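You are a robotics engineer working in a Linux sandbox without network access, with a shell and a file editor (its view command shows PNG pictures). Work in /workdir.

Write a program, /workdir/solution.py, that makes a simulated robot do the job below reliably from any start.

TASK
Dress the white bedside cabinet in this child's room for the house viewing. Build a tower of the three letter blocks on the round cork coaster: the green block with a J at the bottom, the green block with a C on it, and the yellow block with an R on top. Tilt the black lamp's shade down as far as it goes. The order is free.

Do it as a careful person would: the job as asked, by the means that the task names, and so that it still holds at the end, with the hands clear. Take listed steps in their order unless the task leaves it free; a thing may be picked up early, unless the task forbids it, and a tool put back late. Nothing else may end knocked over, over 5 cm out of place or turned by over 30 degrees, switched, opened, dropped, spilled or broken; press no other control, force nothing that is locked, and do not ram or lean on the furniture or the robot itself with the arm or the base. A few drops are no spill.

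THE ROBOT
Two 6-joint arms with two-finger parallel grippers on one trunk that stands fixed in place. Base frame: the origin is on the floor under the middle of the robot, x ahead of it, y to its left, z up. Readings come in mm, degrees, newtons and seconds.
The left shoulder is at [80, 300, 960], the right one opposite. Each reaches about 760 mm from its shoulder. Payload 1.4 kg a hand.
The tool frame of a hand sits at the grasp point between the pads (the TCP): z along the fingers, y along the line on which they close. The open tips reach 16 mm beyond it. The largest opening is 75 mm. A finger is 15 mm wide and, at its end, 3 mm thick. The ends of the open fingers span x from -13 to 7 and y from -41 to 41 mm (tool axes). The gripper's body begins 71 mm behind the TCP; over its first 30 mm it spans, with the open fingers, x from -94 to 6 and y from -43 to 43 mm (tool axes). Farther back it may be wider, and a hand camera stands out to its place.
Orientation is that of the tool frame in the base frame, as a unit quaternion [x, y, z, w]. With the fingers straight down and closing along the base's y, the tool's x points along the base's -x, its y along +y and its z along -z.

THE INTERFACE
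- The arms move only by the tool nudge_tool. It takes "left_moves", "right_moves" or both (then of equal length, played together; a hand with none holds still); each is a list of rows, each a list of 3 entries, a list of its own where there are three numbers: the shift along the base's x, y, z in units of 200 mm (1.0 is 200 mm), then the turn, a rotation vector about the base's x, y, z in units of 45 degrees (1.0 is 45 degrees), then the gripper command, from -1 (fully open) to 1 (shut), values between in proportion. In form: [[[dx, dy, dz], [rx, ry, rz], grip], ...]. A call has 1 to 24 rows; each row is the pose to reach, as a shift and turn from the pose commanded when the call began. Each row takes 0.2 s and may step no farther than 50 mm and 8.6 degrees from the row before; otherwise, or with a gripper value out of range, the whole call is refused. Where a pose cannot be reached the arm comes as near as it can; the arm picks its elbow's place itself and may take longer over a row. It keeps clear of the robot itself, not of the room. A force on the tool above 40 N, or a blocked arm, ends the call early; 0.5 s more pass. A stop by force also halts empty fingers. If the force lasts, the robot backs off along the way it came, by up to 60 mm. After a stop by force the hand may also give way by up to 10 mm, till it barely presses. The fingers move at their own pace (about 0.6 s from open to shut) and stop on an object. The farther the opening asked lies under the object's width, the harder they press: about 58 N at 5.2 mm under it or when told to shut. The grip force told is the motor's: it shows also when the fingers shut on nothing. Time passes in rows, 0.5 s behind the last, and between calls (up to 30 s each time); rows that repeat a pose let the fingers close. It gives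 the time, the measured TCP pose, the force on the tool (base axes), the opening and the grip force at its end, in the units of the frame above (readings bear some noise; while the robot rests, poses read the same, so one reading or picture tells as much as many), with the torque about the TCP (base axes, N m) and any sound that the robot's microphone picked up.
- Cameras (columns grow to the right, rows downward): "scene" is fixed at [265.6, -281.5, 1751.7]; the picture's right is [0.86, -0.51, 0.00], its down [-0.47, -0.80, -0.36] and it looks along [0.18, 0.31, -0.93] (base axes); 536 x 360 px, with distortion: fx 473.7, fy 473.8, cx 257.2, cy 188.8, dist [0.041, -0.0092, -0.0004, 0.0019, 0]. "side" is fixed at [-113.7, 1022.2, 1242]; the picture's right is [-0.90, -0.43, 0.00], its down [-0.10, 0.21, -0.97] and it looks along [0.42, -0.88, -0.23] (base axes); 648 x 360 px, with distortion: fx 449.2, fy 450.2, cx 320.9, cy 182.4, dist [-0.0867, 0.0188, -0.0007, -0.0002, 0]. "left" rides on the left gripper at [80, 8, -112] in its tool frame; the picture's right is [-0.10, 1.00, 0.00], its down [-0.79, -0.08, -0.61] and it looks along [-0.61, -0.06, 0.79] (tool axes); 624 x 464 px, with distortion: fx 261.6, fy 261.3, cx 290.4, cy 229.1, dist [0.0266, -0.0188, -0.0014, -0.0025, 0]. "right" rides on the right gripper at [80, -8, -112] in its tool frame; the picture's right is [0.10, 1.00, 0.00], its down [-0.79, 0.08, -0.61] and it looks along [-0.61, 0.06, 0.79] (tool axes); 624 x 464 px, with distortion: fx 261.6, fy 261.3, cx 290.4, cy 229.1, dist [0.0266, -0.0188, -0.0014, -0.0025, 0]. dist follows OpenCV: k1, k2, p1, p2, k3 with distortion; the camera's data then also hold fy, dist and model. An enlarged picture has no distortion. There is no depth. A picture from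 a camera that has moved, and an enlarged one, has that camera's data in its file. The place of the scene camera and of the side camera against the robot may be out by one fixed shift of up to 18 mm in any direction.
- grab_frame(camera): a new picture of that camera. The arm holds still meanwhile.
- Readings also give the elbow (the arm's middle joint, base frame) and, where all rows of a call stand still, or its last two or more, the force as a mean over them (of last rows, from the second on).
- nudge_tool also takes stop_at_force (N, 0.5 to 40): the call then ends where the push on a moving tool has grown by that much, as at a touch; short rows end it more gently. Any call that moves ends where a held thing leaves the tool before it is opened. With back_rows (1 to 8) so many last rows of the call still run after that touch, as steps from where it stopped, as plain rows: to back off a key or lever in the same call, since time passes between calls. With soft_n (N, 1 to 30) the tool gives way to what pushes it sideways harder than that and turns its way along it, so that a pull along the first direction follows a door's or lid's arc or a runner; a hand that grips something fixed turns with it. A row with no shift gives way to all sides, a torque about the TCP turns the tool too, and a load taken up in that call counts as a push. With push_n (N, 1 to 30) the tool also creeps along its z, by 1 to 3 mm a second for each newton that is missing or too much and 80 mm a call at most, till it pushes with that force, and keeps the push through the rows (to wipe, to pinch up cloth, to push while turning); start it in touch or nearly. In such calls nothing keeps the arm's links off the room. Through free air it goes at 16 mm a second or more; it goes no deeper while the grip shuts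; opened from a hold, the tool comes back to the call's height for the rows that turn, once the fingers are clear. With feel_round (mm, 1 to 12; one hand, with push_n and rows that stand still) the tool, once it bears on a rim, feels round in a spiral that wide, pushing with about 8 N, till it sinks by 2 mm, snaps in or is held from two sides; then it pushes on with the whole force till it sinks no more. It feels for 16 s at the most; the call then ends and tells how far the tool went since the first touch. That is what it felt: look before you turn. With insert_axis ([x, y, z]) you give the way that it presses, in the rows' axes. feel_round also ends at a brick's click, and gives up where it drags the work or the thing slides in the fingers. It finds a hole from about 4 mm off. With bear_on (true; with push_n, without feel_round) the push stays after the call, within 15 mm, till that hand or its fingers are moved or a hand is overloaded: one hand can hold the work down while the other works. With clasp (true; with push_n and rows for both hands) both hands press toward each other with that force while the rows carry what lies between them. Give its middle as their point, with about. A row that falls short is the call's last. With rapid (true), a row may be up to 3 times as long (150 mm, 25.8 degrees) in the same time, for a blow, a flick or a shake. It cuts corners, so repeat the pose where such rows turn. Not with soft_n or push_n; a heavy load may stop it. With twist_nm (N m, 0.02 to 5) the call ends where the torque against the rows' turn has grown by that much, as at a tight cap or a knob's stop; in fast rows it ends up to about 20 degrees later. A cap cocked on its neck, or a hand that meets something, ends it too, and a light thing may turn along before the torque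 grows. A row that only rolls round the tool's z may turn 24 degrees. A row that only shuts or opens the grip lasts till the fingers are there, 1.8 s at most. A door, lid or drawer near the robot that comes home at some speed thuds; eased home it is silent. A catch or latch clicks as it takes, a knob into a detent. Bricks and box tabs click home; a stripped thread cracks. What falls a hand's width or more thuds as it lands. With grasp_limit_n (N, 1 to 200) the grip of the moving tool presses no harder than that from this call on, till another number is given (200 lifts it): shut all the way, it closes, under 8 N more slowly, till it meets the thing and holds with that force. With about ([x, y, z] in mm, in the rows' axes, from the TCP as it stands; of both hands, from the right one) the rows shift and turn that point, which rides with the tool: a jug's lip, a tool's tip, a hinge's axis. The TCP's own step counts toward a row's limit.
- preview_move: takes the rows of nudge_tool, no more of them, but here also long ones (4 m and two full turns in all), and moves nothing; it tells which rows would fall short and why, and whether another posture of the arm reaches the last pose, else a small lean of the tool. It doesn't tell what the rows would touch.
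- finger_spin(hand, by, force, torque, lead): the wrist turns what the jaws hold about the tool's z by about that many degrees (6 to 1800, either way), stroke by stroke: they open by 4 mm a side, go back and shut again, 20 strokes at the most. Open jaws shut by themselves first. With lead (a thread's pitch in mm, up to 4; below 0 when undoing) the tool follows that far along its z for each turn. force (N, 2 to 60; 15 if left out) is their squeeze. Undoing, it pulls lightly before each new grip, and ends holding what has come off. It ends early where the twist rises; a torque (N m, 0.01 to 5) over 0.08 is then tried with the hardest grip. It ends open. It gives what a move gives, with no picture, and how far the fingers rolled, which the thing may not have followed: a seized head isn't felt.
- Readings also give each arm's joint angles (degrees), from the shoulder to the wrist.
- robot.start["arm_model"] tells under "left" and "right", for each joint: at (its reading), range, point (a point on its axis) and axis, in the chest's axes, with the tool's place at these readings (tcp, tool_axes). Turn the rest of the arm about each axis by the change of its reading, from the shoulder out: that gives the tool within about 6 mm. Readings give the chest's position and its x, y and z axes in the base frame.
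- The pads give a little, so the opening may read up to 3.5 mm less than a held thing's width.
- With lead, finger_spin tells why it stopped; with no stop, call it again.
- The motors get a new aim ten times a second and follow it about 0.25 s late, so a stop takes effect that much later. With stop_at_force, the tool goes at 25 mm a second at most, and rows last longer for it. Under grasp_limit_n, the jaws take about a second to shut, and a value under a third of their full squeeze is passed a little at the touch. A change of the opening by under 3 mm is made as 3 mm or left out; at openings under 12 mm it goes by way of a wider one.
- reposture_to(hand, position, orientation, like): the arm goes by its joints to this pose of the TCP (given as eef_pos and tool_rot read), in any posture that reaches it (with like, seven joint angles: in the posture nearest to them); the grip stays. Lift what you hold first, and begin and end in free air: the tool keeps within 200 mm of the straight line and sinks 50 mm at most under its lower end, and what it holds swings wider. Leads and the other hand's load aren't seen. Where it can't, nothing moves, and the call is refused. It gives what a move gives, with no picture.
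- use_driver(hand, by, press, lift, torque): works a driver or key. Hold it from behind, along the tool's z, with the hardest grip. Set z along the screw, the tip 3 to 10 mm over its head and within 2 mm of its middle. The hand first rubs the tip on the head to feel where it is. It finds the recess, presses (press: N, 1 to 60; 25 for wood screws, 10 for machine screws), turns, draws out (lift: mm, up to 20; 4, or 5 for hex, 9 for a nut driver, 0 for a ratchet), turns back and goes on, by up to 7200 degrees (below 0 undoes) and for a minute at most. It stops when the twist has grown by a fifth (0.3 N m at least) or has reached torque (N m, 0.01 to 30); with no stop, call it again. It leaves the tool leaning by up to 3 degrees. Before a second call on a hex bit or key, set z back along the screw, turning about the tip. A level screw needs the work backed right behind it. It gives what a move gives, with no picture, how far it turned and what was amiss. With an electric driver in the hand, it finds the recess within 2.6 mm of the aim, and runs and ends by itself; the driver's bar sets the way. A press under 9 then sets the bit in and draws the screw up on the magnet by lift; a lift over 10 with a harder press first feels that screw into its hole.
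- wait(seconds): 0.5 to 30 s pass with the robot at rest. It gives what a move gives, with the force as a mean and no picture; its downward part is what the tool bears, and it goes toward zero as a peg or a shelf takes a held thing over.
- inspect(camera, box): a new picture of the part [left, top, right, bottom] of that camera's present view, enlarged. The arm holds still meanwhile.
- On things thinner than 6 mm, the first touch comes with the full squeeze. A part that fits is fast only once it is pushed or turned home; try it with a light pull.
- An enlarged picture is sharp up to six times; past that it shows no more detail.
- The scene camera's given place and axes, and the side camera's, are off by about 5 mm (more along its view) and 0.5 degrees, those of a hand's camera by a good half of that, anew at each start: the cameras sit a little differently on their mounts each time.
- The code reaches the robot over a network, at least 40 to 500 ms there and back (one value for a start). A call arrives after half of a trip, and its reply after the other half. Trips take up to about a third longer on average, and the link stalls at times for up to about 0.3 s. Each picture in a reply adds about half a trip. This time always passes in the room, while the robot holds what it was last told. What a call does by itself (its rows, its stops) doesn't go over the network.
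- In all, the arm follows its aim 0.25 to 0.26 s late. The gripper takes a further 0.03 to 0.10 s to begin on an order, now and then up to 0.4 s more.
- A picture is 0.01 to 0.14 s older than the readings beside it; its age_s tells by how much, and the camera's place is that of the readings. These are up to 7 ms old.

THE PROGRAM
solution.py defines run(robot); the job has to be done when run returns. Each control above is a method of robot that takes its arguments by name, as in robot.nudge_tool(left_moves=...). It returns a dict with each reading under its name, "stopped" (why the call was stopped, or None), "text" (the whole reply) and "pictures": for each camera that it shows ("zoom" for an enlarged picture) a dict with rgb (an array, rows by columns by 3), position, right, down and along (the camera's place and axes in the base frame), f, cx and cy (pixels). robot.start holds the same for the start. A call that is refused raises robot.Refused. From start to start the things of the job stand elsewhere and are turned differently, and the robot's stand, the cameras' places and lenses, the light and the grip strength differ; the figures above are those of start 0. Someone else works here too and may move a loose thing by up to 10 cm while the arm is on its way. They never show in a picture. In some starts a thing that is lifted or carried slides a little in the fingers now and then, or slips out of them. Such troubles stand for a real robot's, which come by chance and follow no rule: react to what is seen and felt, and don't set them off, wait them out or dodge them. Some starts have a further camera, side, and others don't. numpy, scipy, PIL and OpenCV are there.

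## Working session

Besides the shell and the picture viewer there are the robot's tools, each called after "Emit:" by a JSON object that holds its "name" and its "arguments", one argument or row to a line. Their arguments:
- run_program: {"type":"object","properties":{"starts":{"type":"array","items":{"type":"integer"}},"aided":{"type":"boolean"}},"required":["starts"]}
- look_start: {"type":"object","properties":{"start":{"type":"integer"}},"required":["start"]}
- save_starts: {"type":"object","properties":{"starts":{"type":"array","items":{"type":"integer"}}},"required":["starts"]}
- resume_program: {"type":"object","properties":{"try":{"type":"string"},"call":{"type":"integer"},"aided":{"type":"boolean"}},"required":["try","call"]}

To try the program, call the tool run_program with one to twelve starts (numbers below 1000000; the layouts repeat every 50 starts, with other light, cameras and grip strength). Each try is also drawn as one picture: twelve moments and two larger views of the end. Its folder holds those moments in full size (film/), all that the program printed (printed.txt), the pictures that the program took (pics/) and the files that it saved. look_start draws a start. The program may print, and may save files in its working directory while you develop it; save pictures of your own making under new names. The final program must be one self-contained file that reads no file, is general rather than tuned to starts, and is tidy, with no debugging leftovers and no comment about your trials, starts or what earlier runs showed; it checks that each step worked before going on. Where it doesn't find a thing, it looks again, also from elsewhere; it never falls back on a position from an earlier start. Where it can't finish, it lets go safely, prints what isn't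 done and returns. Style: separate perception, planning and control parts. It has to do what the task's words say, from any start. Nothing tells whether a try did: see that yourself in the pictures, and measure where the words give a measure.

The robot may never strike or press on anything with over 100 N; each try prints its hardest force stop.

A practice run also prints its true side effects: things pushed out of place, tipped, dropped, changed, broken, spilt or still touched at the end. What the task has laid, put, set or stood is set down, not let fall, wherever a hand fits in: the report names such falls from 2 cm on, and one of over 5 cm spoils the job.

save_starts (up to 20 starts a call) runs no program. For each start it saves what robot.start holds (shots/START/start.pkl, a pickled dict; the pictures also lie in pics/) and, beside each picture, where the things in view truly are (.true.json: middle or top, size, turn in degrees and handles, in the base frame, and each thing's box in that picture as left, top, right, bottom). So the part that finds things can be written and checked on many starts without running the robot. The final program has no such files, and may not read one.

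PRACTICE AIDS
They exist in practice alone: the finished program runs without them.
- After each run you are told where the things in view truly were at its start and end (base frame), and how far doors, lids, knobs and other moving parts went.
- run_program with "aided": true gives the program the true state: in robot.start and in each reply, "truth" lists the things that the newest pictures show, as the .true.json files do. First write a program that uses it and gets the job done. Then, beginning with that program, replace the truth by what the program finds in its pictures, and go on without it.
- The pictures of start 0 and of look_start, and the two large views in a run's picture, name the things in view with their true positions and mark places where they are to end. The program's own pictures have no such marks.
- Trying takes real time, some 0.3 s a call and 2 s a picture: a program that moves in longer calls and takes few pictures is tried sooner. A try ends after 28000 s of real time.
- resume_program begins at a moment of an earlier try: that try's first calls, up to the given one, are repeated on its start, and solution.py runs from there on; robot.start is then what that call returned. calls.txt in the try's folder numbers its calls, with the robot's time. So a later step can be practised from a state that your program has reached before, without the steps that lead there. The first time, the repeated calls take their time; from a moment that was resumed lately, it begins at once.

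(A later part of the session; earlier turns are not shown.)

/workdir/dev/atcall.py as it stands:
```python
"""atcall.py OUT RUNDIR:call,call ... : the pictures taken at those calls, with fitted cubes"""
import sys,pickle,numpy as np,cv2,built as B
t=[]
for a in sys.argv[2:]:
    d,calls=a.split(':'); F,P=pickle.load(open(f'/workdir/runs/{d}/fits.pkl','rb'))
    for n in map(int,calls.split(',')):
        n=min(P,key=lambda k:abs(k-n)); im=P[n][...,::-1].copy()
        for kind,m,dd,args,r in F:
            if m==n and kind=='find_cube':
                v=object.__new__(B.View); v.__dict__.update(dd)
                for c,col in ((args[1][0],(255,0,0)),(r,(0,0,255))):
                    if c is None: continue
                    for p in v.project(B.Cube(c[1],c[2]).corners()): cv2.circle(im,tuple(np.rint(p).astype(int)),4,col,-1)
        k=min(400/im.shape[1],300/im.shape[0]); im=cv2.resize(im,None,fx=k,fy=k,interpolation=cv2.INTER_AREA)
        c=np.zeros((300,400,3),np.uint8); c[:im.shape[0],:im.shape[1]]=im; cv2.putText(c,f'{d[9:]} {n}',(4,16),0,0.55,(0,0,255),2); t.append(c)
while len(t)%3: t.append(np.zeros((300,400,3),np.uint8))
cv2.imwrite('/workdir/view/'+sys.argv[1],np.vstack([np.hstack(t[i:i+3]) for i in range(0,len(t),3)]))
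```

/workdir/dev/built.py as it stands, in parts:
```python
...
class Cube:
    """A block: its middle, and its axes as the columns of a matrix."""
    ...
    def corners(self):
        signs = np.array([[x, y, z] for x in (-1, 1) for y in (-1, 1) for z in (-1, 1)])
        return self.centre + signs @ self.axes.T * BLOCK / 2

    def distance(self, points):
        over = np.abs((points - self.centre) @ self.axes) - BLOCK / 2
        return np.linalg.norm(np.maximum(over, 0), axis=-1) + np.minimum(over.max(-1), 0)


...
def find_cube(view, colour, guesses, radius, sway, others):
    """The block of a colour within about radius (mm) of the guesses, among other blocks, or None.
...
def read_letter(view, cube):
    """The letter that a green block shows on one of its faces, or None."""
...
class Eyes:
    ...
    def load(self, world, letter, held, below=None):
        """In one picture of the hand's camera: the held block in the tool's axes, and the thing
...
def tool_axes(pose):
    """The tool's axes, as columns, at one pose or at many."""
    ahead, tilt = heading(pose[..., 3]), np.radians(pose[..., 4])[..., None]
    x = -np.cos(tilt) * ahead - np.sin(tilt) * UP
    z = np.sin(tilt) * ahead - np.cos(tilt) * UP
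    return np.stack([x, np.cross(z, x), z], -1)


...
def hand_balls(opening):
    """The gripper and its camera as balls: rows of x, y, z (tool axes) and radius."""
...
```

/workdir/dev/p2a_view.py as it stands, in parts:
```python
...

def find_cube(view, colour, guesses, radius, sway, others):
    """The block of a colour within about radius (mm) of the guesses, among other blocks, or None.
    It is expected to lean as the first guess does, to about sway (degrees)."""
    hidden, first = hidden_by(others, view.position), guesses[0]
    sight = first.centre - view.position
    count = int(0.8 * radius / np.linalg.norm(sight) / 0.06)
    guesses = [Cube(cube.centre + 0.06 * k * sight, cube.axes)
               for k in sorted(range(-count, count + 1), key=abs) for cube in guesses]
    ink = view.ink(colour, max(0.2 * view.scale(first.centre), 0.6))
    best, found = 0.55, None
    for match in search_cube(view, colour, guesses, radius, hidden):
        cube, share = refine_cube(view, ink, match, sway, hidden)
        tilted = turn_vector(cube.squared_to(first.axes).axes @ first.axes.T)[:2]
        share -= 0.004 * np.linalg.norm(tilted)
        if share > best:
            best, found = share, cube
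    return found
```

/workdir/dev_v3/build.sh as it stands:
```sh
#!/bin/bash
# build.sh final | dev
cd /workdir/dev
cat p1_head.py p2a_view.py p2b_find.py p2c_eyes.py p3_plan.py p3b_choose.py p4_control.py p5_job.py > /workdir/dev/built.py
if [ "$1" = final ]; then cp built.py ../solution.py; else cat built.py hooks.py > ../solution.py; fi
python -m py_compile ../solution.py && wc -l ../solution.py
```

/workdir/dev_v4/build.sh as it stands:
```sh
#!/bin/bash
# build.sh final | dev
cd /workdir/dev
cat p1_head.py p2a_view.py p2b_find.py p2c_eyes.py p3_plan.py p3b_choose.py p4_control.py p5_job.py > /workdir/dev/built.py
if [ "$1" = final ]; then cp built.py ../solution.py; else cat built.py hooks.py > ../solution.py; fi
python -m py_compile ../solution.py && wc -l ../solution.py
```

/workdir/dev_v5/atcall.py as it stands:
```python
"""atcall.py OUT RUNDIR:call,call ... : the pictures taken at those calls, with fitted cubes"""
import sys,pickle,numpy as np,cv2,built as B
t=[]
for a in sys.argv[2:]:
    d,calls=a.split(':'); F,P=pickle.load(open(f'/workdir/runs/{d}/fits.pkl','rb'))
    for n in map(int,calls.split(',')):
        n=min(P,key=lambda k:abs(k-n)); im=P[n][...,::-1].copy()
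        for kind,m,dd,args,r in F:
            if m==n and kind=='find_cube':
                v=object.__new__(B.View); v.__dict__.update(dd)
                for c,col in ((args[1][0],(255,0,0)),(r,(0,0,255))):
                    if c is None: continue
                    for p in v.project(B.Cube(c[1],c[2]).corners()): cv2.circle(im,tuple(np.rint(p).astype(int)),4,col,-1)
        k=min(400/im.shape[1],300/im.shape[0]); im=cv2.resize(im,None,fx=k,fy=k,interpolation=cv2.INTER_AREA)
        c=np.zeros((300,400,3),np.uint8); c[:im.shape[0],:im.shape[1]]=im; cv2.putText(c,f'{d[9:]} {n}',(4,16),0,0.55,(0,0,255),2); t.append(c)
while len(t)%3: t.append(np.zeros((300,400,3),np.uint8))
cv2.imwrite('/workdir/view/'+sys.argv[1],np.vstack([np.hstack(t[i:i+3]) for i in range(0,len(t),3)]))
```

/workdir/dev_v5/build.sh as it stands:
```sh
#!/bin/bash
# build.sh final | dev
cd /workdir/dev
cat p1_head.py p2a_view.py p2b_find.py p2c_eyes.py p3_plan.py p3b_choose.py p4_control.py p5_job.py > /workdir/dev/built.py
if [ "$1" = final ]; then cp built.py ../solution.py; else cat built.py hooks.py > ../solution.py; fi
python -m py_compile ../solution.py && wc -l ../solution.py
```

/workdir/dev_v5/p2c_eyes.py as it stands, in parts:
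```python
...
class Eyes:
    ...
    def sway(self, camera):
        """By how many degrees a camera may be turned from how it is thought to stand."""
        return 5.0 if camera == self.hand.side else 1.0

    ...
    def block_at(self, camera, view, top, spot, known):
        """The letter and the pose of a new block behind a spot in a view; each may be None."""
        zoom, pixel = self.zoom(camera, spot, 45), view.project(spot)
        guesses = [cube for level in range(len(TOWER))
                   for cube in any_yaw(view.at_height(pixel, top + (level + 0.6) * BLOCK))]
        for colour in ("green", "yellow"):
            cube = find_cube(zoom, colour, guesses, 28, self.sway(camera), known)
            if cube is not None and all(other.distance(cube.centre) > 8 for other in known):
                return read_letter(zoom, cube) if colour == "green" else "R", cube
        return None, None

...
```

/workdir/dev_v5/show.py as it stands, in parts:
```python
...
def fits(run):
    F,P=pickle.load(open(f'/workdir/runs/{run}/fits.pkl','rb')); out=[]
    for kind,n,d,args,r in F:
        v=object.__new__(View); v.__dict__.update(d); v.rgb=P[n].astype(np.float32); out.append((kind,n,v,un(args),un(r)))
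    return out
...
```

```bash
cd /workdir; for s in 321 313 316 320; do echo == $s; grep -B8 -A14 "HARNESS" runs/037_start$s/out.txt | grep  "move\|tower\|HARN\|LET" | cut -c1-200 | head -32; grep "search scene" runs/037_start$s/out.txt | cut -c1-260 | head -3; done
```

```text
== 321
[ 82   119s]     move [387.9  -7.6 793.  -27.2  40.4] err [ -3.4   4.1 -10.9  -0.1  -1.1] F [ 0.6 -0.6 -2.8]
[ 83   120s]     move [387.9  -7.6 793.  -27.2  40.4] err [-1.2  1.2 -1.8 -0.1 -0.4] F [ 0.  -0.9 -2.6]
[ 84   120s] HARNESS sets R at [570.4 -43.8 758.3]
[ 85   126s]     move [502.6 -44.  835.1 -71.8  70.4] err [ 2.4 -4.6 12.2  0.1  1.1] F [-2.7  0.7  0.8]
[ 86   127s]     move [502.6 -44.  835.1 -71.8  70.4] err [ 1.8 -2.1  4.  -0.1  0.6] F [-0.5 -1.5  1.6]
[ 87   128s]     move [502.6 -44.  835.1 -71.8  70.4] err [ 0.2 -0.2 -0.2 -0.2  0.1] F [-0.4  0.   1.4]
[ 88   131s]     move [599.3 -42.9 832.7 -72.   59.9] err [-2.9  0.  -2.2 -0.  -0.2] F [-6.4  2.7  1.8]
[ 89   133s]     move [567.9 -39.6 793.2 -79.1  42.2] err [3.1 3.3 0.3 0.3 0.3] F [-11.8   6.3   1.5]
[ 90   136s]     move [567.9 -39.6 766.2 -79.1  42.2] err [ 5.6 -4.1 12.  -0.2  1. ] F [0.2 1.4 2. ]
[ 91   138s]     move [567.9 -39.6 766.2 -79.1  42.2] err [ 6.7 -6.7 11.1 -0.1  1.8] F [-0.8 -0.1  4.7]
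[ 92   139s]     move [567.9 -39.6 766.2 -79.1  42.2] err [ 5.9 -5.3 10.  -0.   1.6] F [ 6.9 -3.9  6. ]
[ 93   141s]     move [567.9 -39.6 766.2 -79.1  42.2] err [ 3.5 -4.4  8.5 -0.1  0.8] F [-5.5  1.7  7.1]
[ 93   141s] LET_GO
[ 95   145s]     move [556.6  -1.6 800.6 -79.   41.2] err [-14.9   7.7 -36.4  -0.2  -3.3] F [ 7.8 -4.2 -3.2]
[ 96   148s]     move [556.6  -1.6 800.6 -79.   41.2] err [-3.4  5.6 -5.3  0.2 -1.8] F [ 4.4 -1.6 -1.8]
[ 97   149s]     move [556.6  -1.6 800.6 -79.   41.2] err [ 0.9  0.8  0.5 -0.2  0. ] F [-2.   1.2 -0.1]
[  8     8s]   search scene top 741.28 co [530.4  25.5 747.3] {R: Cube([391.5  -7.7 758.3] yaw -26.9 lean 0.0), C: Cube([660.9 143.  758.3] yaw 7.4 lean 0.0), J: Cube([496.  191.1 758.3] yaw 39.7 lean 0.0)} Lamp([ 561.1 -189.1  741.3] az 98.2 el 6.4)
[109   161s]   search scene top 741.28 co [527.7  43.3 747.3] {R: Cube([568.5 -45.9 758.3] yaw 13.6 lean 0.0), J: Cube([532.7  64.4 764.3] yaw -41.6 lean 0.0), C: Cube([449.5   2.8 758.3] yaw -20.4 lean 0.0)} Lamp([ 560.9 -189.   741.3] az 98.1 el 6.5)
[232   337s]   search scene top 741.28 co [527.9  43.4 747.3] {R: Cube([529.2  43.9 832.3] yaw -34.5 lean 0.0), J: Cube([529.6  40.3 764.3] yaw -35.1 lean 0.0), C: Cube([528.5  42.7 798.3] yaw -34.8 lean 0.0)} Lamp([ 563.3 -190.2  741.3] az 98.3 el -56.5)
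== 313
[ 95   120s]     move [449.4 -99.4 776.9  -9.3  30.2] err [ -6.2   7.3 -20.2   0.   -1.9] F [ 0.7 -1.4 -2.8]
[ 96   121s]     move [449.4 -99.4 776.9  -9.3  30.2] err [-0.6 -0.4  0.7  0.1 -0. ] F [ 1.  -1.7 -2.1]
[ 97   121s] HARNESS sets R at [517.1   0.5 749.5]
[ 98   125s]     move [463.9 -74.9 803.1 -38.9  40.4] err [ 1.  -2.7  3.1  0.2  0.1] F [ 3.1 -4.1 -1.4]
[ 99   127s]     move [506.2 -17.6 787.7 -75.   41.8] err [ 1.6 -2.2 11.6  0.1  1.3] F [-4.9  2.2  1.1]
[100   128s]     move [506.2 -17.6 787.7 -75.   41.8] err [-1.1  0.1  0.8 -0.3  0. ] F [-4.3  2.   0.9]
[101   131s]     move [514.    2.3 782.8 -60.1  30.1] err [ 3.   1.1  0.5 -0.6  0.4] F [-4.2  2.4  0.8]
[102   133s]     move [514.    2.3 755.8 -60.1  30.1] err [ 2.2 -0.4  3.5 -0.1  0.2] F [0.5 1.1 2.6]
[102   133s] LET_GO
[104   137s]     move [502.2  25.8 806.2 -59.8  30.1] err [ -2.3  -1.9 -12.2   0.3  -1. ] F [ 4.2 -2.2 -2. ]
[105   138s]     move [502.2  25.8 806.2 -59.8  30.1] err [-1.   0.1 -0.4  0.1 -0.4] F [ 2.1 -2.4 -2.3]
[107   142s]     move [494.   39.5 842.4 -59.9  29.9] err [ 0.3 -0.6 -0.2  0.3 -0. ] F [ 2.1 -1.2 -0.8]
[  8     7s]   search scene top 726.47 co [490.1  47.3 732.5] {R: Cube([ 452.5 -100.2  743.5] yaw -9.0 lean 0.0), C: Cube([708.4  80.8 743.5] yaw 9.7 lean 0.0), J: Cube([554.9 182.7 743.5] yaw 23.5 lean 0.0)} Lamp([ 613.6 -204.7  726.5] az 98.4 el 4.3)
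[115   149s]   search scene top 726.47 co [490.1  47.2 732.5] {C: Cube([482.4  54.8 783.5] yaw -17.2 lean 0.0), J: Cube([484.2  54.9 749.5] yaw -29.7 lean 0.0)} Lamp([ 613.7 -204.7  726.5] az 98.4 el 4.2)
[123   154s]   search scene top 726.47 co [490.1  47.2 732.5] {C: Cube([482.4  54.8 783.5] yaw -17.2 lean 0.0), J: Cube([484.2  54.9 749.5] yaw -29.7 lean 0.0)} Lamp([ 613.7 -204.7  726.5] az 98.4 el 4.2)
== 316
[ 73   113s]     move [678.1  98.  794.9 -29.6  61.3] err [ -4.5   1.  -22.   -0.   -1.6] F [ 5.5 -0.2 -2.8]
[ 74   115s]     move [678.1  98.  794.9 -29.6  61.3] err [-1.1  0.2 -2.1  0.2 -0.7] F [ 4.6 -1.8 -2.9]
[ 75   115s] HARNESS sets C at [628.5  20.4 750.8]
[ 76   118s]     move [606.1  31.  795.5 -25.1  61.1] err [ 2.3  0.4  3.6 -0.1  0.3] F [ 5.5 -1.6 -2.5]
[ 77   121s]     move [606.1  31.  768.5 -25.1  61.1] err [ 2.5 -1.2 16.8 -0.2  1. ] F [-1.8  0.9  2.4]
[ 78   123s]     move [606.1  31.  768.5 -25.1  61.1] err [ 0.4 -1.6  1.5  0.2  0.4] F [-0.6  0.7  0.9]
[ 78   123s] LET_GO
[ 80   128s]     move [563.   49.8 796.1 -24.8  61.5] err [ -3.5   1.3 -16.2  -0.   -1.3] F [ 3.9 -1.6 -2.5]
[ 81   130s]     move [563.   49.8 796.1 -24.8  61.5] err [ 1.1  0.1  0.7 -0.   0.3] F [ 2.2 -1.4 -2.6]
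[ 83   133s]     move [539.6  61.1 821.3 -24.6  61.8] err [ 0.2  0.2  0.2  0.2 -0.2] F [ 3.  -2.  -1.8]
[ 85   140s]     move [360. 320. 930. -35.  50.] err [-1.1 -3.6  3.4  0.2  0.4] F [-2.3 -3.6 -2.5]
[ 86   142s]     move [360. 320. 930. -35.  50.] err [ 1.5  0.5  5.1 -0.3  0.4] F [-1.6 -2.9  0. ]
[  8     8s]   search scene top 733.78 co [567.9  55.4 739.8] {R: Cube([550.  -67.5 750.8] yaw 35.0 lean 0.0), C: Cube([699.4  85.9 750.8] yaw -29.7 lean 0.0), J: Cube([521.4 196.  750.8] yaw -3.5 lean 0.0)} Lamp([ 590.  -202.7  733.8] az 98.0 el 5.8)
[ 94   145s]   search scene top 733.78 co [567.9  55.4 739.8] {C: Cube([632.   20.9 750.8] yaw -24.8 lean 0.0), J: Cube([567.5  53.9 756.8] yaw -24.7 lean 0.0), R: Cube([550.1 -67.4 750.8] yaw 35.0 lean 0.0)} Lamp([ 590.  -202.6  733.8] az 97.9 el 6.0)
[211   328s]   search scene top 733.78 co [567.9  55.4 739.8] {R: Cube([561.7  55.9 824.8] yaw -25.6 lean 0.0), J: Cube([562.4  55.7 756.8] yaw -25.0 lean 0.0), C: Cube([563.2  54.9 790.8] yaw -24.9 lean 0.0)} Lamp([ 589.9 -202.4  733.8] az 99.5 el -56.5)
== 320
[ 84   123s]     move [532.9 107.1 799.4   5.4  45.1] err [ -2.6   1.2 -12.8  -0.   -0.9] F [-0.2 -0.1 -1.7]
[ 85   124s]     move [532.9 107.1 799.4   5.4  45.1] err [ 1.1 -0.5  1.2  0.   0. ] F [ 1.4 -1.2 -2.8]
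[ 86   124s] HARNESS sets C at [676.1 -18.2 764.8]
[ 87   127s]     move [619.4  71.7 814.1   2.1  40.1] err [ 1.6 -2.7 12.2  0.3  1.2] F [-6.7  2.5  0.2]
[ 88   129s]     move [619.4  71.7 814.1   2.1  40.1] err [ 1.  -0.7  1.5 -0.2 -0.1] F [-5.4  2.2  0.5]
[ 89   132s]     move [669.7 -14.3 799.9 -30.6  49. ] err [ 1.3  5.  -0.4  0.4  0.1] F [-6.6  3.2  1.1]
[ 90   133s]     move [669.7 -14.3 799.9 -30.6  49. ] err [ 0.4 -0.2  0.4 -0.1  0.2] F [-7.6  3.4  1.5]
[ 91   136s]     move [669.7 -14.3 772.9 -30.6  49. ] err [ 1.8 -1.   3.1 -0.2 -0.2] F [-5.5  2.5  3.1]
[ 91   136s] LET_GO
[ 93   140s]     move [635.4   5.8 810.7 -30.7  48.8] err [ -5.3  -0.  -18.4  -0.3  -1.4] F [ 5.8 -2.7 -1.7]
[ 94   142s]     move [635.4   5.8 810.7 -30.7  48.8] err [-1.  -1.2 -2.  -0.1 -0.2] F [ 1.1 -0.7 -2.5]
[ 96   146s]     move [615.8  16.  840.8 -30.9  48.6] err [ 1.1 -1.2  3.1  0.2  0.2] F [ 5.2 -3.2 -1.7]
[  8     8s]   search scene top 747.76 co [601.1 -18.3 753.8] {C: Cube([622.9 138.7 764.8] yaw 0.9 lean 0.0), R: Cube([452.5 -83.1 764.8] yaw -25.6 lean 0.0), J: Cube([547.7 174.4 764.8] yaw -37.0 lean 0.0)} Lamp([ 612.9 -207.5  747.8] az 98.8 el 4.3)
[ 70    98s]   search scene top 747.76 co [601.1 -18.2 753.8] {C: Cube([539.  107.6 764.8] yaw 5.6 lean 0.0), J: Cube([601.6 -19.1 770.8] yaw -45.0 lean 0.0), R: Cube([452.5 -83.  764.8] yaw -25.6 lean 0.0)} Lamp([ 613.  -207.6  747.8] az 98.8 el 4.2)
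[105   155s]   search scene top 747.76 co [595.6 -15.9 753.8] {J: Cube([586.4 -12.  770.8] yaw -40.7 lean 0.0), R: Cube([452.5 -83.  764.8] yaw -25.5 lean 0.0)} Lamp([ 613.  -207.6  747.8] az 98.8 el 4.3)
```

```bash
cd /workdir/dev; cat > clr.py <<'E'
import numpy as np, built as B
np.set_printoptions(precision=1,suppress=True,linewidth=200)
def rep(tag,pose,cubes,op=33):
    pose=np.array(pose,float); h=B.hand_balls(op); ax=B.tool_axes(pose); P=pose[:3]+h[:,:3]@ax.T
    for c in cubes:
        d=c.distance(P)-h[:,3]; k=d.argmin()
        loc=(c.corners()-pose[:3])@ax
        print(tag,'gap %.1f'%d[k],'ball',h[k],'block centre in tool',(c.centre-pose[:3])@ax, 'top corners', loc[1::2].round().tolist())
U=B.Cube.upright
rep('321 stuck',[567.9+6.7,-39.6-6.7,766.2+11.1,-79.2,44],[U((530,25,798.3),-35)])
rep('321 goal',[567.9,-39.6,768.2,-79.1,42.2],[U((530,25,798.3),-35)])
rep('313 goal',[514,2.3,757.8,-60.1,30.1],[U((490,47,783.5),-30),U((490,47,749.5),-30)])
rep('313 back',[502.2-2.3,25.8-1.9,806.2-12.2,-59.8,29.1],[U((490,47,783.5),-30)],60)
rep('320 goal',[669.7,-14.3,774.9,-30.6,49],[U((601.6,-19,770.8),-45)])
rep('320 back',[635.4-5.3,5.8,810.7-18.4,-30.7,47.4],[U((601.6,-19,770.8),-45)],60)
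E
python clr.py
```

```text
321 stuck gap 6.6 ball [ -5.  -28.5 -60.   12. ] block centre in tool [ 41.8 -30.4 -69.6] top corners [[30.0, -54.0, -82.0], [47.0, -30.0, -98.0], [13.0, -31.0, -65.0], [30.0, -6.0, -82.0]]
321 goal gap -1.5 ball [ -5.  -28.5 -60.   12. ] block centre in tool [ 32.1 -25.  -69.7] top corners [[21.0, -49.0, -83.0], [38.0, -25.0, -98.0], [3.0, -25.0, -66.0], [20.0, -1.0, -82.0]]
313 goal gap 9.6 ball [ -5.   28.5 -60.   12. ] block centre in tool [ 31.    1.5 -47.7] top corners [[28.0, -22.0, -65.0], [43.0, 8.0, -74.0], [2.0, -5.0, -51.0], [17.0, 25.0, -59.0]]
313 goal gap 20.4 ball [  0.  -23.5 -26.    7. ] block centre in tool [ 48.    1.5 -18.3] top corners [[45.0, -22.0, -36.0], [60.0, 8.0, -45.0], [19.0, -5.0, -21.0], [34.0, 25.0, -30.0]]
313 back gap 9.2 ball [  2.5  34.5 -12.    4.5] block centre in tool [26.9  3.1 -3. ] top corners [[24.0, -20.0, -21.0], [39.0, 9.0, -29.0], [-2.0, -3.0, -7.0], [13.0, 26.0, -15.0]]
320 goal gap 7.9 ball [ -3.  -26.5 -42.   10. ] block centre in tool [ 40.  -38.7 -39.7] top corners [[41.0, -51.0, -67.0], [35.0, -18.0, -60.0], [19.0, -59.0, -42.0], [14.0, -26.0, -35.0]]
320 back gap -2.8 ball [  4. -33.   2.   3.] block centre in tool [ 23.8 -35.9   5.8] top corners [[25.0, -48.0, -21.0], [20.0, -15.0, -15.0], [3.0, -57.0, 3.0], [-3.0, -24.0, 10.0]]
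```

```bash
cd /workdir; ls runs/037_start321 runs/037_start321/film; sed -n 85,100p runs/037_start321/calls.txt | cut -c1-150
```

```text
runs/037_start321:
calls.txt
film
film.png
fits.pkl
moves.pkl
out.txt
pics
printed.txt
solution.py

runs/037_start321/film:
00_0s.png
01_21s.png
02_42s.png
03_59s.png
04_82s.png
05_104s.png
06_133s.png
07_161s.png
08_202s.png
09_240s.png
10_298s.png
11_340s.png
85 125.6 s nudge_tool
86 127.0 s nudge_tool
87 128.3 s nudge_tool
88 130.7 s nudge_tool
89 133.0 s nudge_tool
90 135.6 s nudge_tool
91 137.5 s nudge_tool
92 139.4 s nudge_tool
93 141.2 s nudge_tool
94 142.7 s nudge_tool
95 145.4 s nudge_tool
96 147.8 s nudge_tool
97 149.4 s nudge_tool
98 151.1 s nudge_tool
99 152.8 s nudge_tool
100 154.6 s nudge_tool
```

```bash
cd /workdir; grep -A60 "harness: block lost" runs/037_start313/out.txt | grep -v "move\|cal=" | cut -c1-170 | head -48; python dev/atcall.py out.png 037_start313:112,113,114,118,119,120
```

```text
Looking again: harness: block lost.
[106   140s]     open 0.00 0.00
[108   143s]     open 60.00 59.80
[108   143s] SURVEY
[112   149s]      coaster [490.5  47.4 731.2] q 0.88
[113   149s]      cube green Cube([482.7  55.  782.5] yaw -17.2 lean 0.2) q (0.83, 0.83, 0.33, 0.20, 0.19)
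[113   149s]      letter C
[114   149s]      cube green None q (0.00, 0.00, 0.00, 0.00, 0.00)
[114   149s]      cube yellow None q (0.53, 0.53, 0.38, 0.38, 0.13)
[115   149s]      lamp Lamp([ 613.7 -204.7  726.5] az 98.4 el 4.2) F [2.4 1.5 0.8] (33.00)
[115   149s]   search scene top 726.47 co [490.1  47.2 732.5] {C: Cube([482.4  54.8 783.5] yaw -17.2 lean 0.0), J: Cube([484.2  54.9 749.5] yaw -29.7 lean 0.0)} Lamp([ 61
[116   149s]      cube green Cube([482.6  60.3 781.5] yaw -17.5 lean 0.7) q (0.99, 0.49, 0.32, 0.31)
[116   149s]      letter C
[116   149s]     calib C ([ 0.2  5.5 -2. ], [-0.7 -0.1 -0.3])
[117   149s]      cube green Cube([486.9  45.5 749.1] yaw -22.0 lean 0.2) q (1.00, 0.16)
[117   149s]    miss J ([ 2.7 -9.5 -0.4], [0.1 0.2 7.7])
[118   149s]      coaster [491.1  45.3 731.8] q 0.82
[118   149s]    miss coaster ([ 0.9 -1.8 -0.6], [0. 0. 0.])
[120   149s]      cube green None q (0.00, 0.00, 0.00, 0.00, 0.00)
[120   149s]      cube yellow None q (0.00, 0.00, 0.00, 0.00, 0.00)
[120   149s]   search left top 726.47 co [490.1  47.2 732.5] {C: Cube([482.4  54.8 783.5] yaw -17.2 lean 0.0), J: Cube([484.2  54.9 749.5] yaw -29.7 lean 0.0)} Lamp([ 613
[123   154s]      cube green None q (0.00, 0.00, 0.00, 0.00, 0.00)
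[123   154s]      cube yellow None q (0.54, 0.54, 0.38, 0.38, 0.00)
[123   154s]   search scene top 726.47 co [490.1  47.2 732.5] {C: Cube([482.4  54.8 783.5] yaw -17.2 lean 0.0), J: Cube([484.2  54.9 749.5] yaw -29.7 lean 0.0)} Lamp([ 61
[124   154s]      cube green Cube([485.3  52.6 784.3] yaw -17.6 lean 0.6) q (1.00, 0.49, 0.38, 0.37)
[124   154s]      letter C
[124   154s]     calib C ([ 2.9 -2.2  0.9], [-0.6  0.1 -0.4])
[125   154s]      cube green Cube([486.2  46.6 749.8] yaw -22.2 lean 0.3) q (1.00, 0.21)
[125   154s]    miss J ([ 2.  -8.3  0.3], [0.1 0.3 7.5])
[126   154s]      coaster [490.1  46.6 732.7] q 0.82
[126   154s]    miss coaster ([-0.  -0.5  0.2], [0. 0. 0.])
[128   154s]      cube green None q (0.06, 0.00, 0.00, 0.00, 0.00)
[128   154s]      cube yellow None q (0.00, 0.00, 0.00, 0.00, 0.00)
[128   154s]   search left top 726.47 co [490.1  47.2 732.5] {C: Cube([482.4  54.8 783.5] yaw -17.2 lean 0.0), J: Cube([484.2  54.9 749.5] yaw -29.7 lean 0.0)} Lamp([ 613
[131   159s]      cube green None q (0.00, 0.00, 0.00, 0.00, 0.00)
[131   159s]      cube yellow None q (0.55, 0.54, 0.36, 0.36, 0.12)
[131   159s]   search scene top 726.47 co [490.1  47.2 732.5] {C: Cube([482.4  54.8 783.5] yaw -17.2 lean 0.0), J: Cube([484.2  54.9 749.5] yaw -29.7 lean 0.0)} Lamp([ 61
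[132   159s]      cube green Cube([478.5  55.  781.4] yaw -17.2 lean 0.2) q (0.97, 0.41, 0.41, 0.23)
[132   159s]      letter C
[132   159s]     calib C ([-3.9  0.2 -2.1], [ 0.2  0.1 -0. ])
[133   159s]      cube green Cube([486.2  46.9 750. ] yaw -21.6 lean 0.2) q (0.90, 0.50)
[133   159s]    miss J ([ 2.  -8.1  0.6], [-0.  -0.2  8.1])
[134   159s]      coaster [490.5  46.8 732.6] q 0.81
[134   159s]    miss coaster ([ 0.4 -0.4  0.1], [0. 0. 0.])
[135   159s]   search left top 726.47 co [490.1  47.2 732.5] {C: Cube([482.4  54.8 783.5] yaw -17.2 lean 0.0), J: Cube([484.2  54.9 749.5] yaw -29.7 lean 0.0)} Lamp([ 613
[138   163s]      cube green None q (0.00, 0.00, 0.00, 0.00, 0.00)
[138   163s]      cube yellow None q (0.54, 0.54, 0.37, 0.37, 0.16)
[138   163s]   search scene top 726.47 co [490.1  47.2 732.5] {C: Cube([482.4  54.8 783.5] yaw -17.2 lean 0.0), J: Cube([484.2  54.9 749.5] yaw -29.7 lean 0.0)} Lamp([ 61
```

View /workdir/view/out.png

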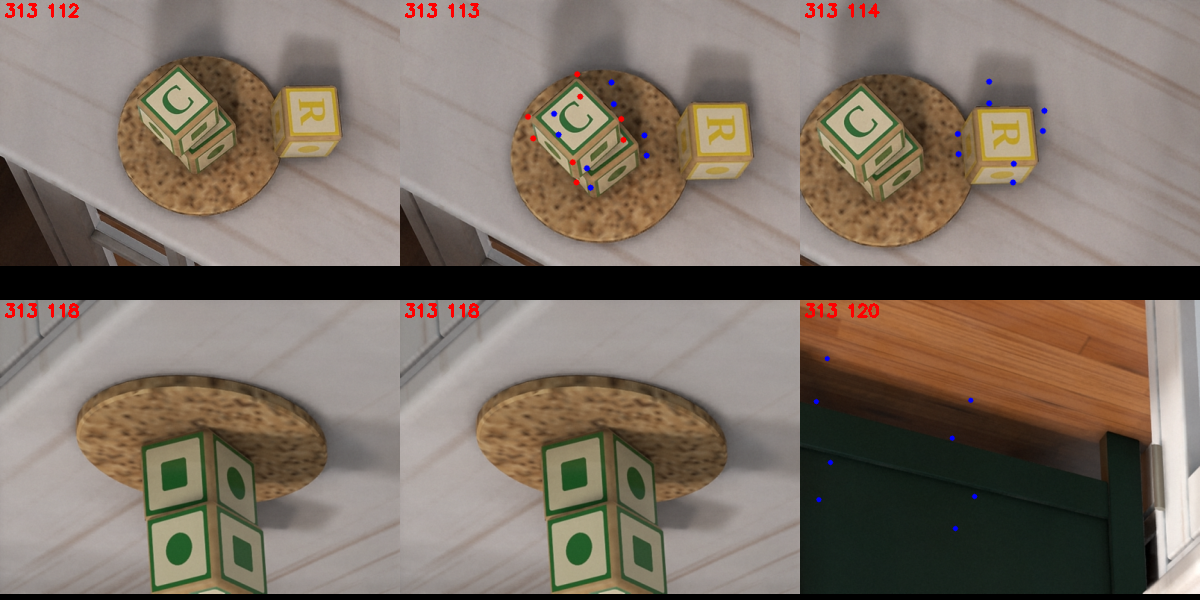

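```bash
cd /workdir/dev; cat > lean.py <<'E'
import sys,pickle,numpy as np,built as B,time,glob
np.set_printoptions(precision=1,suppress=True,linewidth=200)
def C(c): return B.Cube(c[1],c[2])
def fm(c): return None if c is None else f'{c.centre} yaw {c.yaw:.0f} lean {c.lean:.1f}'
Q=[]; rc=B.refine_cube
def r2(*a): r=rc(*a); Q.append(round(float(r[1]),2)); return r
B.refine_cube=r2
seen=set()
for d in sorted(glob.glob('/workdir/runs/03[3-7]_*')):
    F,P=pickle.load(open(d+'/fits.pkl','rb')); cnt=0
    for kind,m,dd,args,r in F:
        if kind!='find_cube' or len(args[1])<40: continue
        if r is not None and (dd['position'][2]<1500 or B.Cube(r[1],r[2]).lean>-1): continue
        key=(d,args[0],tuple(np.round(args[1][0][1]/15)))
        if key in seen: continue
        seen.add(key); cnt+=1
        if cnt>8: break
        v=object.__new__(B.View); v.__dict__.update(dd); v.rgb=P[m].astype(np.float32)
        G=[C(g) for g in args[1]]; O=[C(o) for o in args[4]]
        Q.clear(); c=B.find_cube(v,args[0],G,args[2],12.0,O)
        if max(Q+[0])>0.35: print(d[-12:],m,'scene' if dd['position'][2]>1500 else 'hand',args[0],sorted(Q)[::-1],fm(c))
E
time python lean.py
```

```text
033_start304 104 scene green [0.47, 0.47, 0.26, 0.19, 0.0] None
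033_start308 47 scene green [0.89, 0.59, 0.56, 0.56, 0.33] [499.8 123.  791.5] yaw -19 lean 9.9
034_start311 86 scene green [0.86, 0.86, 0.23, 0.18, 0.17] [516.7  45.5 757.9] yaw 1 lean 9.9
034_start312 200 scene green [0.61, 0.53, 0.53, 0.14, 0.14] [679.4  20.5 762.2] yaw -10 lean 13.5
035_start312 88 scene green [0.87, 0.87, 0.87, 0.49, 0.29] [633.8  70.1 769. ] yaw 14 lean 14.0
035_start318 50 scene green [0.5, 0.5, 0.5, 0.5, 0.5] None
035_start318 140 scene green [0.47, 0.47, 0.47, 0.27, 0.0] None
036_start320 75 scene green [0.46, 0.46, 0.46, 0.13, 0.12] None
036_start324 103 scene yellow [0.42, 0.42, 0.42, 0.42, 0.0] None
037_start312 100 scene green [0.87, 0.87, 0.66, 0.27, 0.21] [634.4  69.2 769.1] yaw 13 lean 14.6
037_start312 106 hand green [0.43, 0.42, 0.35, 0.35, 0.35] None
037_start313 114 scene yellow [0.79, 0.79, 0.43, 0.34, 0.11] [522.4  -6.  748. ] yaw 34 lean 12.0
037_start320 104 scene green [0.52, 0.52, 0.52, 0.21, 0.17] None
037_start323 233 scene yellow [0.36, 0.36, 0.36, 0.0, 0.0] None
real	0m17.263s
user	0m13.029s
sys	0m1.874s
```

```bash
cd /workdir/dev; python - <<'E'
def sub(f,a,b):
    s=open(f).read(); assert s.count(a)==1,(f,a,s.count(a))
    open(f,'w').write(s.replace(a,b))
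sub('p2c_eyes.py','''        for colour in ("green", "yellow"):
            cube = find_cube(zoom, colour, guesses, 28, self.sway(camera), known)
            if cube is not None and all(other.distance(cube.centre) > 8 for other in known):
                return read_letter(zoom, cube) if colour == "green" else "R", cube
''','''        for sway in (self.sway(camera), 12.0):  # upright, or leaning on the coaster's rim
            for colour in ("green", "yellow"):
                cube = find_cube(zoom, colour, guesses, 28, sway, known)
                if cube is not None and all(other.distance(cube.centre) > 8 for other in known):
                    return read_letter(zoom, cube) if colour == "green" else "R", cube
''')
E
./build.sh dev; ls -d ../runs/0[12]*/fits.pkl ../runs/032*/fits.pkl | wc -l; sed -i "s#glob.glob('/workdir/runs/03\[3-7\]_\*')#[f[:-9] for p in sys.argv[1:] for f in glob.glob('/workdir/runs/'+p+'/fits.pkl')]#; s/>0.35/>0.45/" lean.py; (OMP_NUM_THREADS=1 timeout 550 python lean.py '01[5-9]*' > /tmp/a.txt 2>&1 &  OMP_NUM_THREADS=1 timeout 550 python lean.py '02*' '032*' > /tmp/b.txt 2>&1; wait); cat /tmp/a.txt /tmp/b.txt
```

```text
1884 ../solution.py
32
/019_start96 144 scene yellow [0.55, 0.55, 0.55, 0.22, 0.16] None
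023_start246 164 scene yellow [0.48, 0.48, 0.48, 0.26, 0.14] None
```

```bash
cd /workdir; python dev/atcall.py out.png 019_start96:144 023_start246:164 037_start320:104
```

```text
(no output)
```

View /workdir/view/out.png

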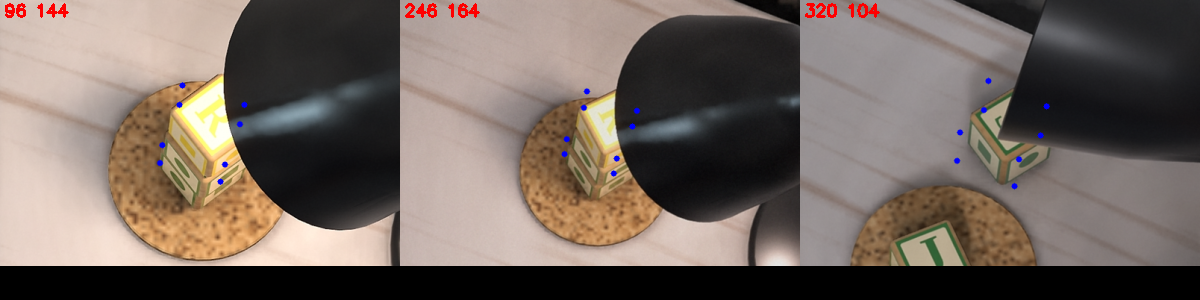

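```bash
cd /workdir/dev; python - <<'E'
def sub(f,a,b):
    s=open(f).read(); assert s.count(a)==1,(f,a,s.count(a))
    open(f,'w').write(s.replace(a,b))
sub('p2c_eyes.py','''        for sway in (self.sway(camera), 12.0):  # upright, or leaning on the coaster's rim
''','''        for sway, least in ((self.sway(camera), 0.55), (12.0, 0.68)):  # upright, or else leaning
''')
sub('p2c_eyes.py','''find_cube(zoom, colour, guesses, 28, sway, known)''','''find_cube(zoom, colour, guesses, 28, sway, known, least)''')
sub('p2a_view.py','''def find_cube(view, colour, guesses, radius, sway, others):
    """The block of a colour within about radius (mm) of the guesses, among other blocks, or None.
    It is expected to lean as the first guess does, to about sway (degrees)."""
''','''def find_cube(view, colour, guesses, radius, sway, others, least=0.55):
    """The block of a colour within about radius (mm) of the guesses, among other blocks, or None.
    It is expected to lean as the first guess does, to about sway (degrees), and at least
    a given share of its frames has to fit."""
''')
sub('p2a_view.py','''    best, found = 0.55, None
    for match in search_cube''','''    best, found = least, None
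    for match in search_cube''')
E
./build.sh dev; python mkharness.py '{"313":["lose","R",54,270,0,0],"312":["lose","C",47,0,0,0],"308":["lose","J",54,90,0,0],"311":["lose","C",62,60,0,40],"303":["lose","C",56,150,0,0],"310":["lose","R",58,180,0,20],"314":["lose","J",58,200,0,30],"330":["lose","R",56,120,0,10]}'; python -m py_compile ../solution.py
```

```text
1885 ../solution.py
```

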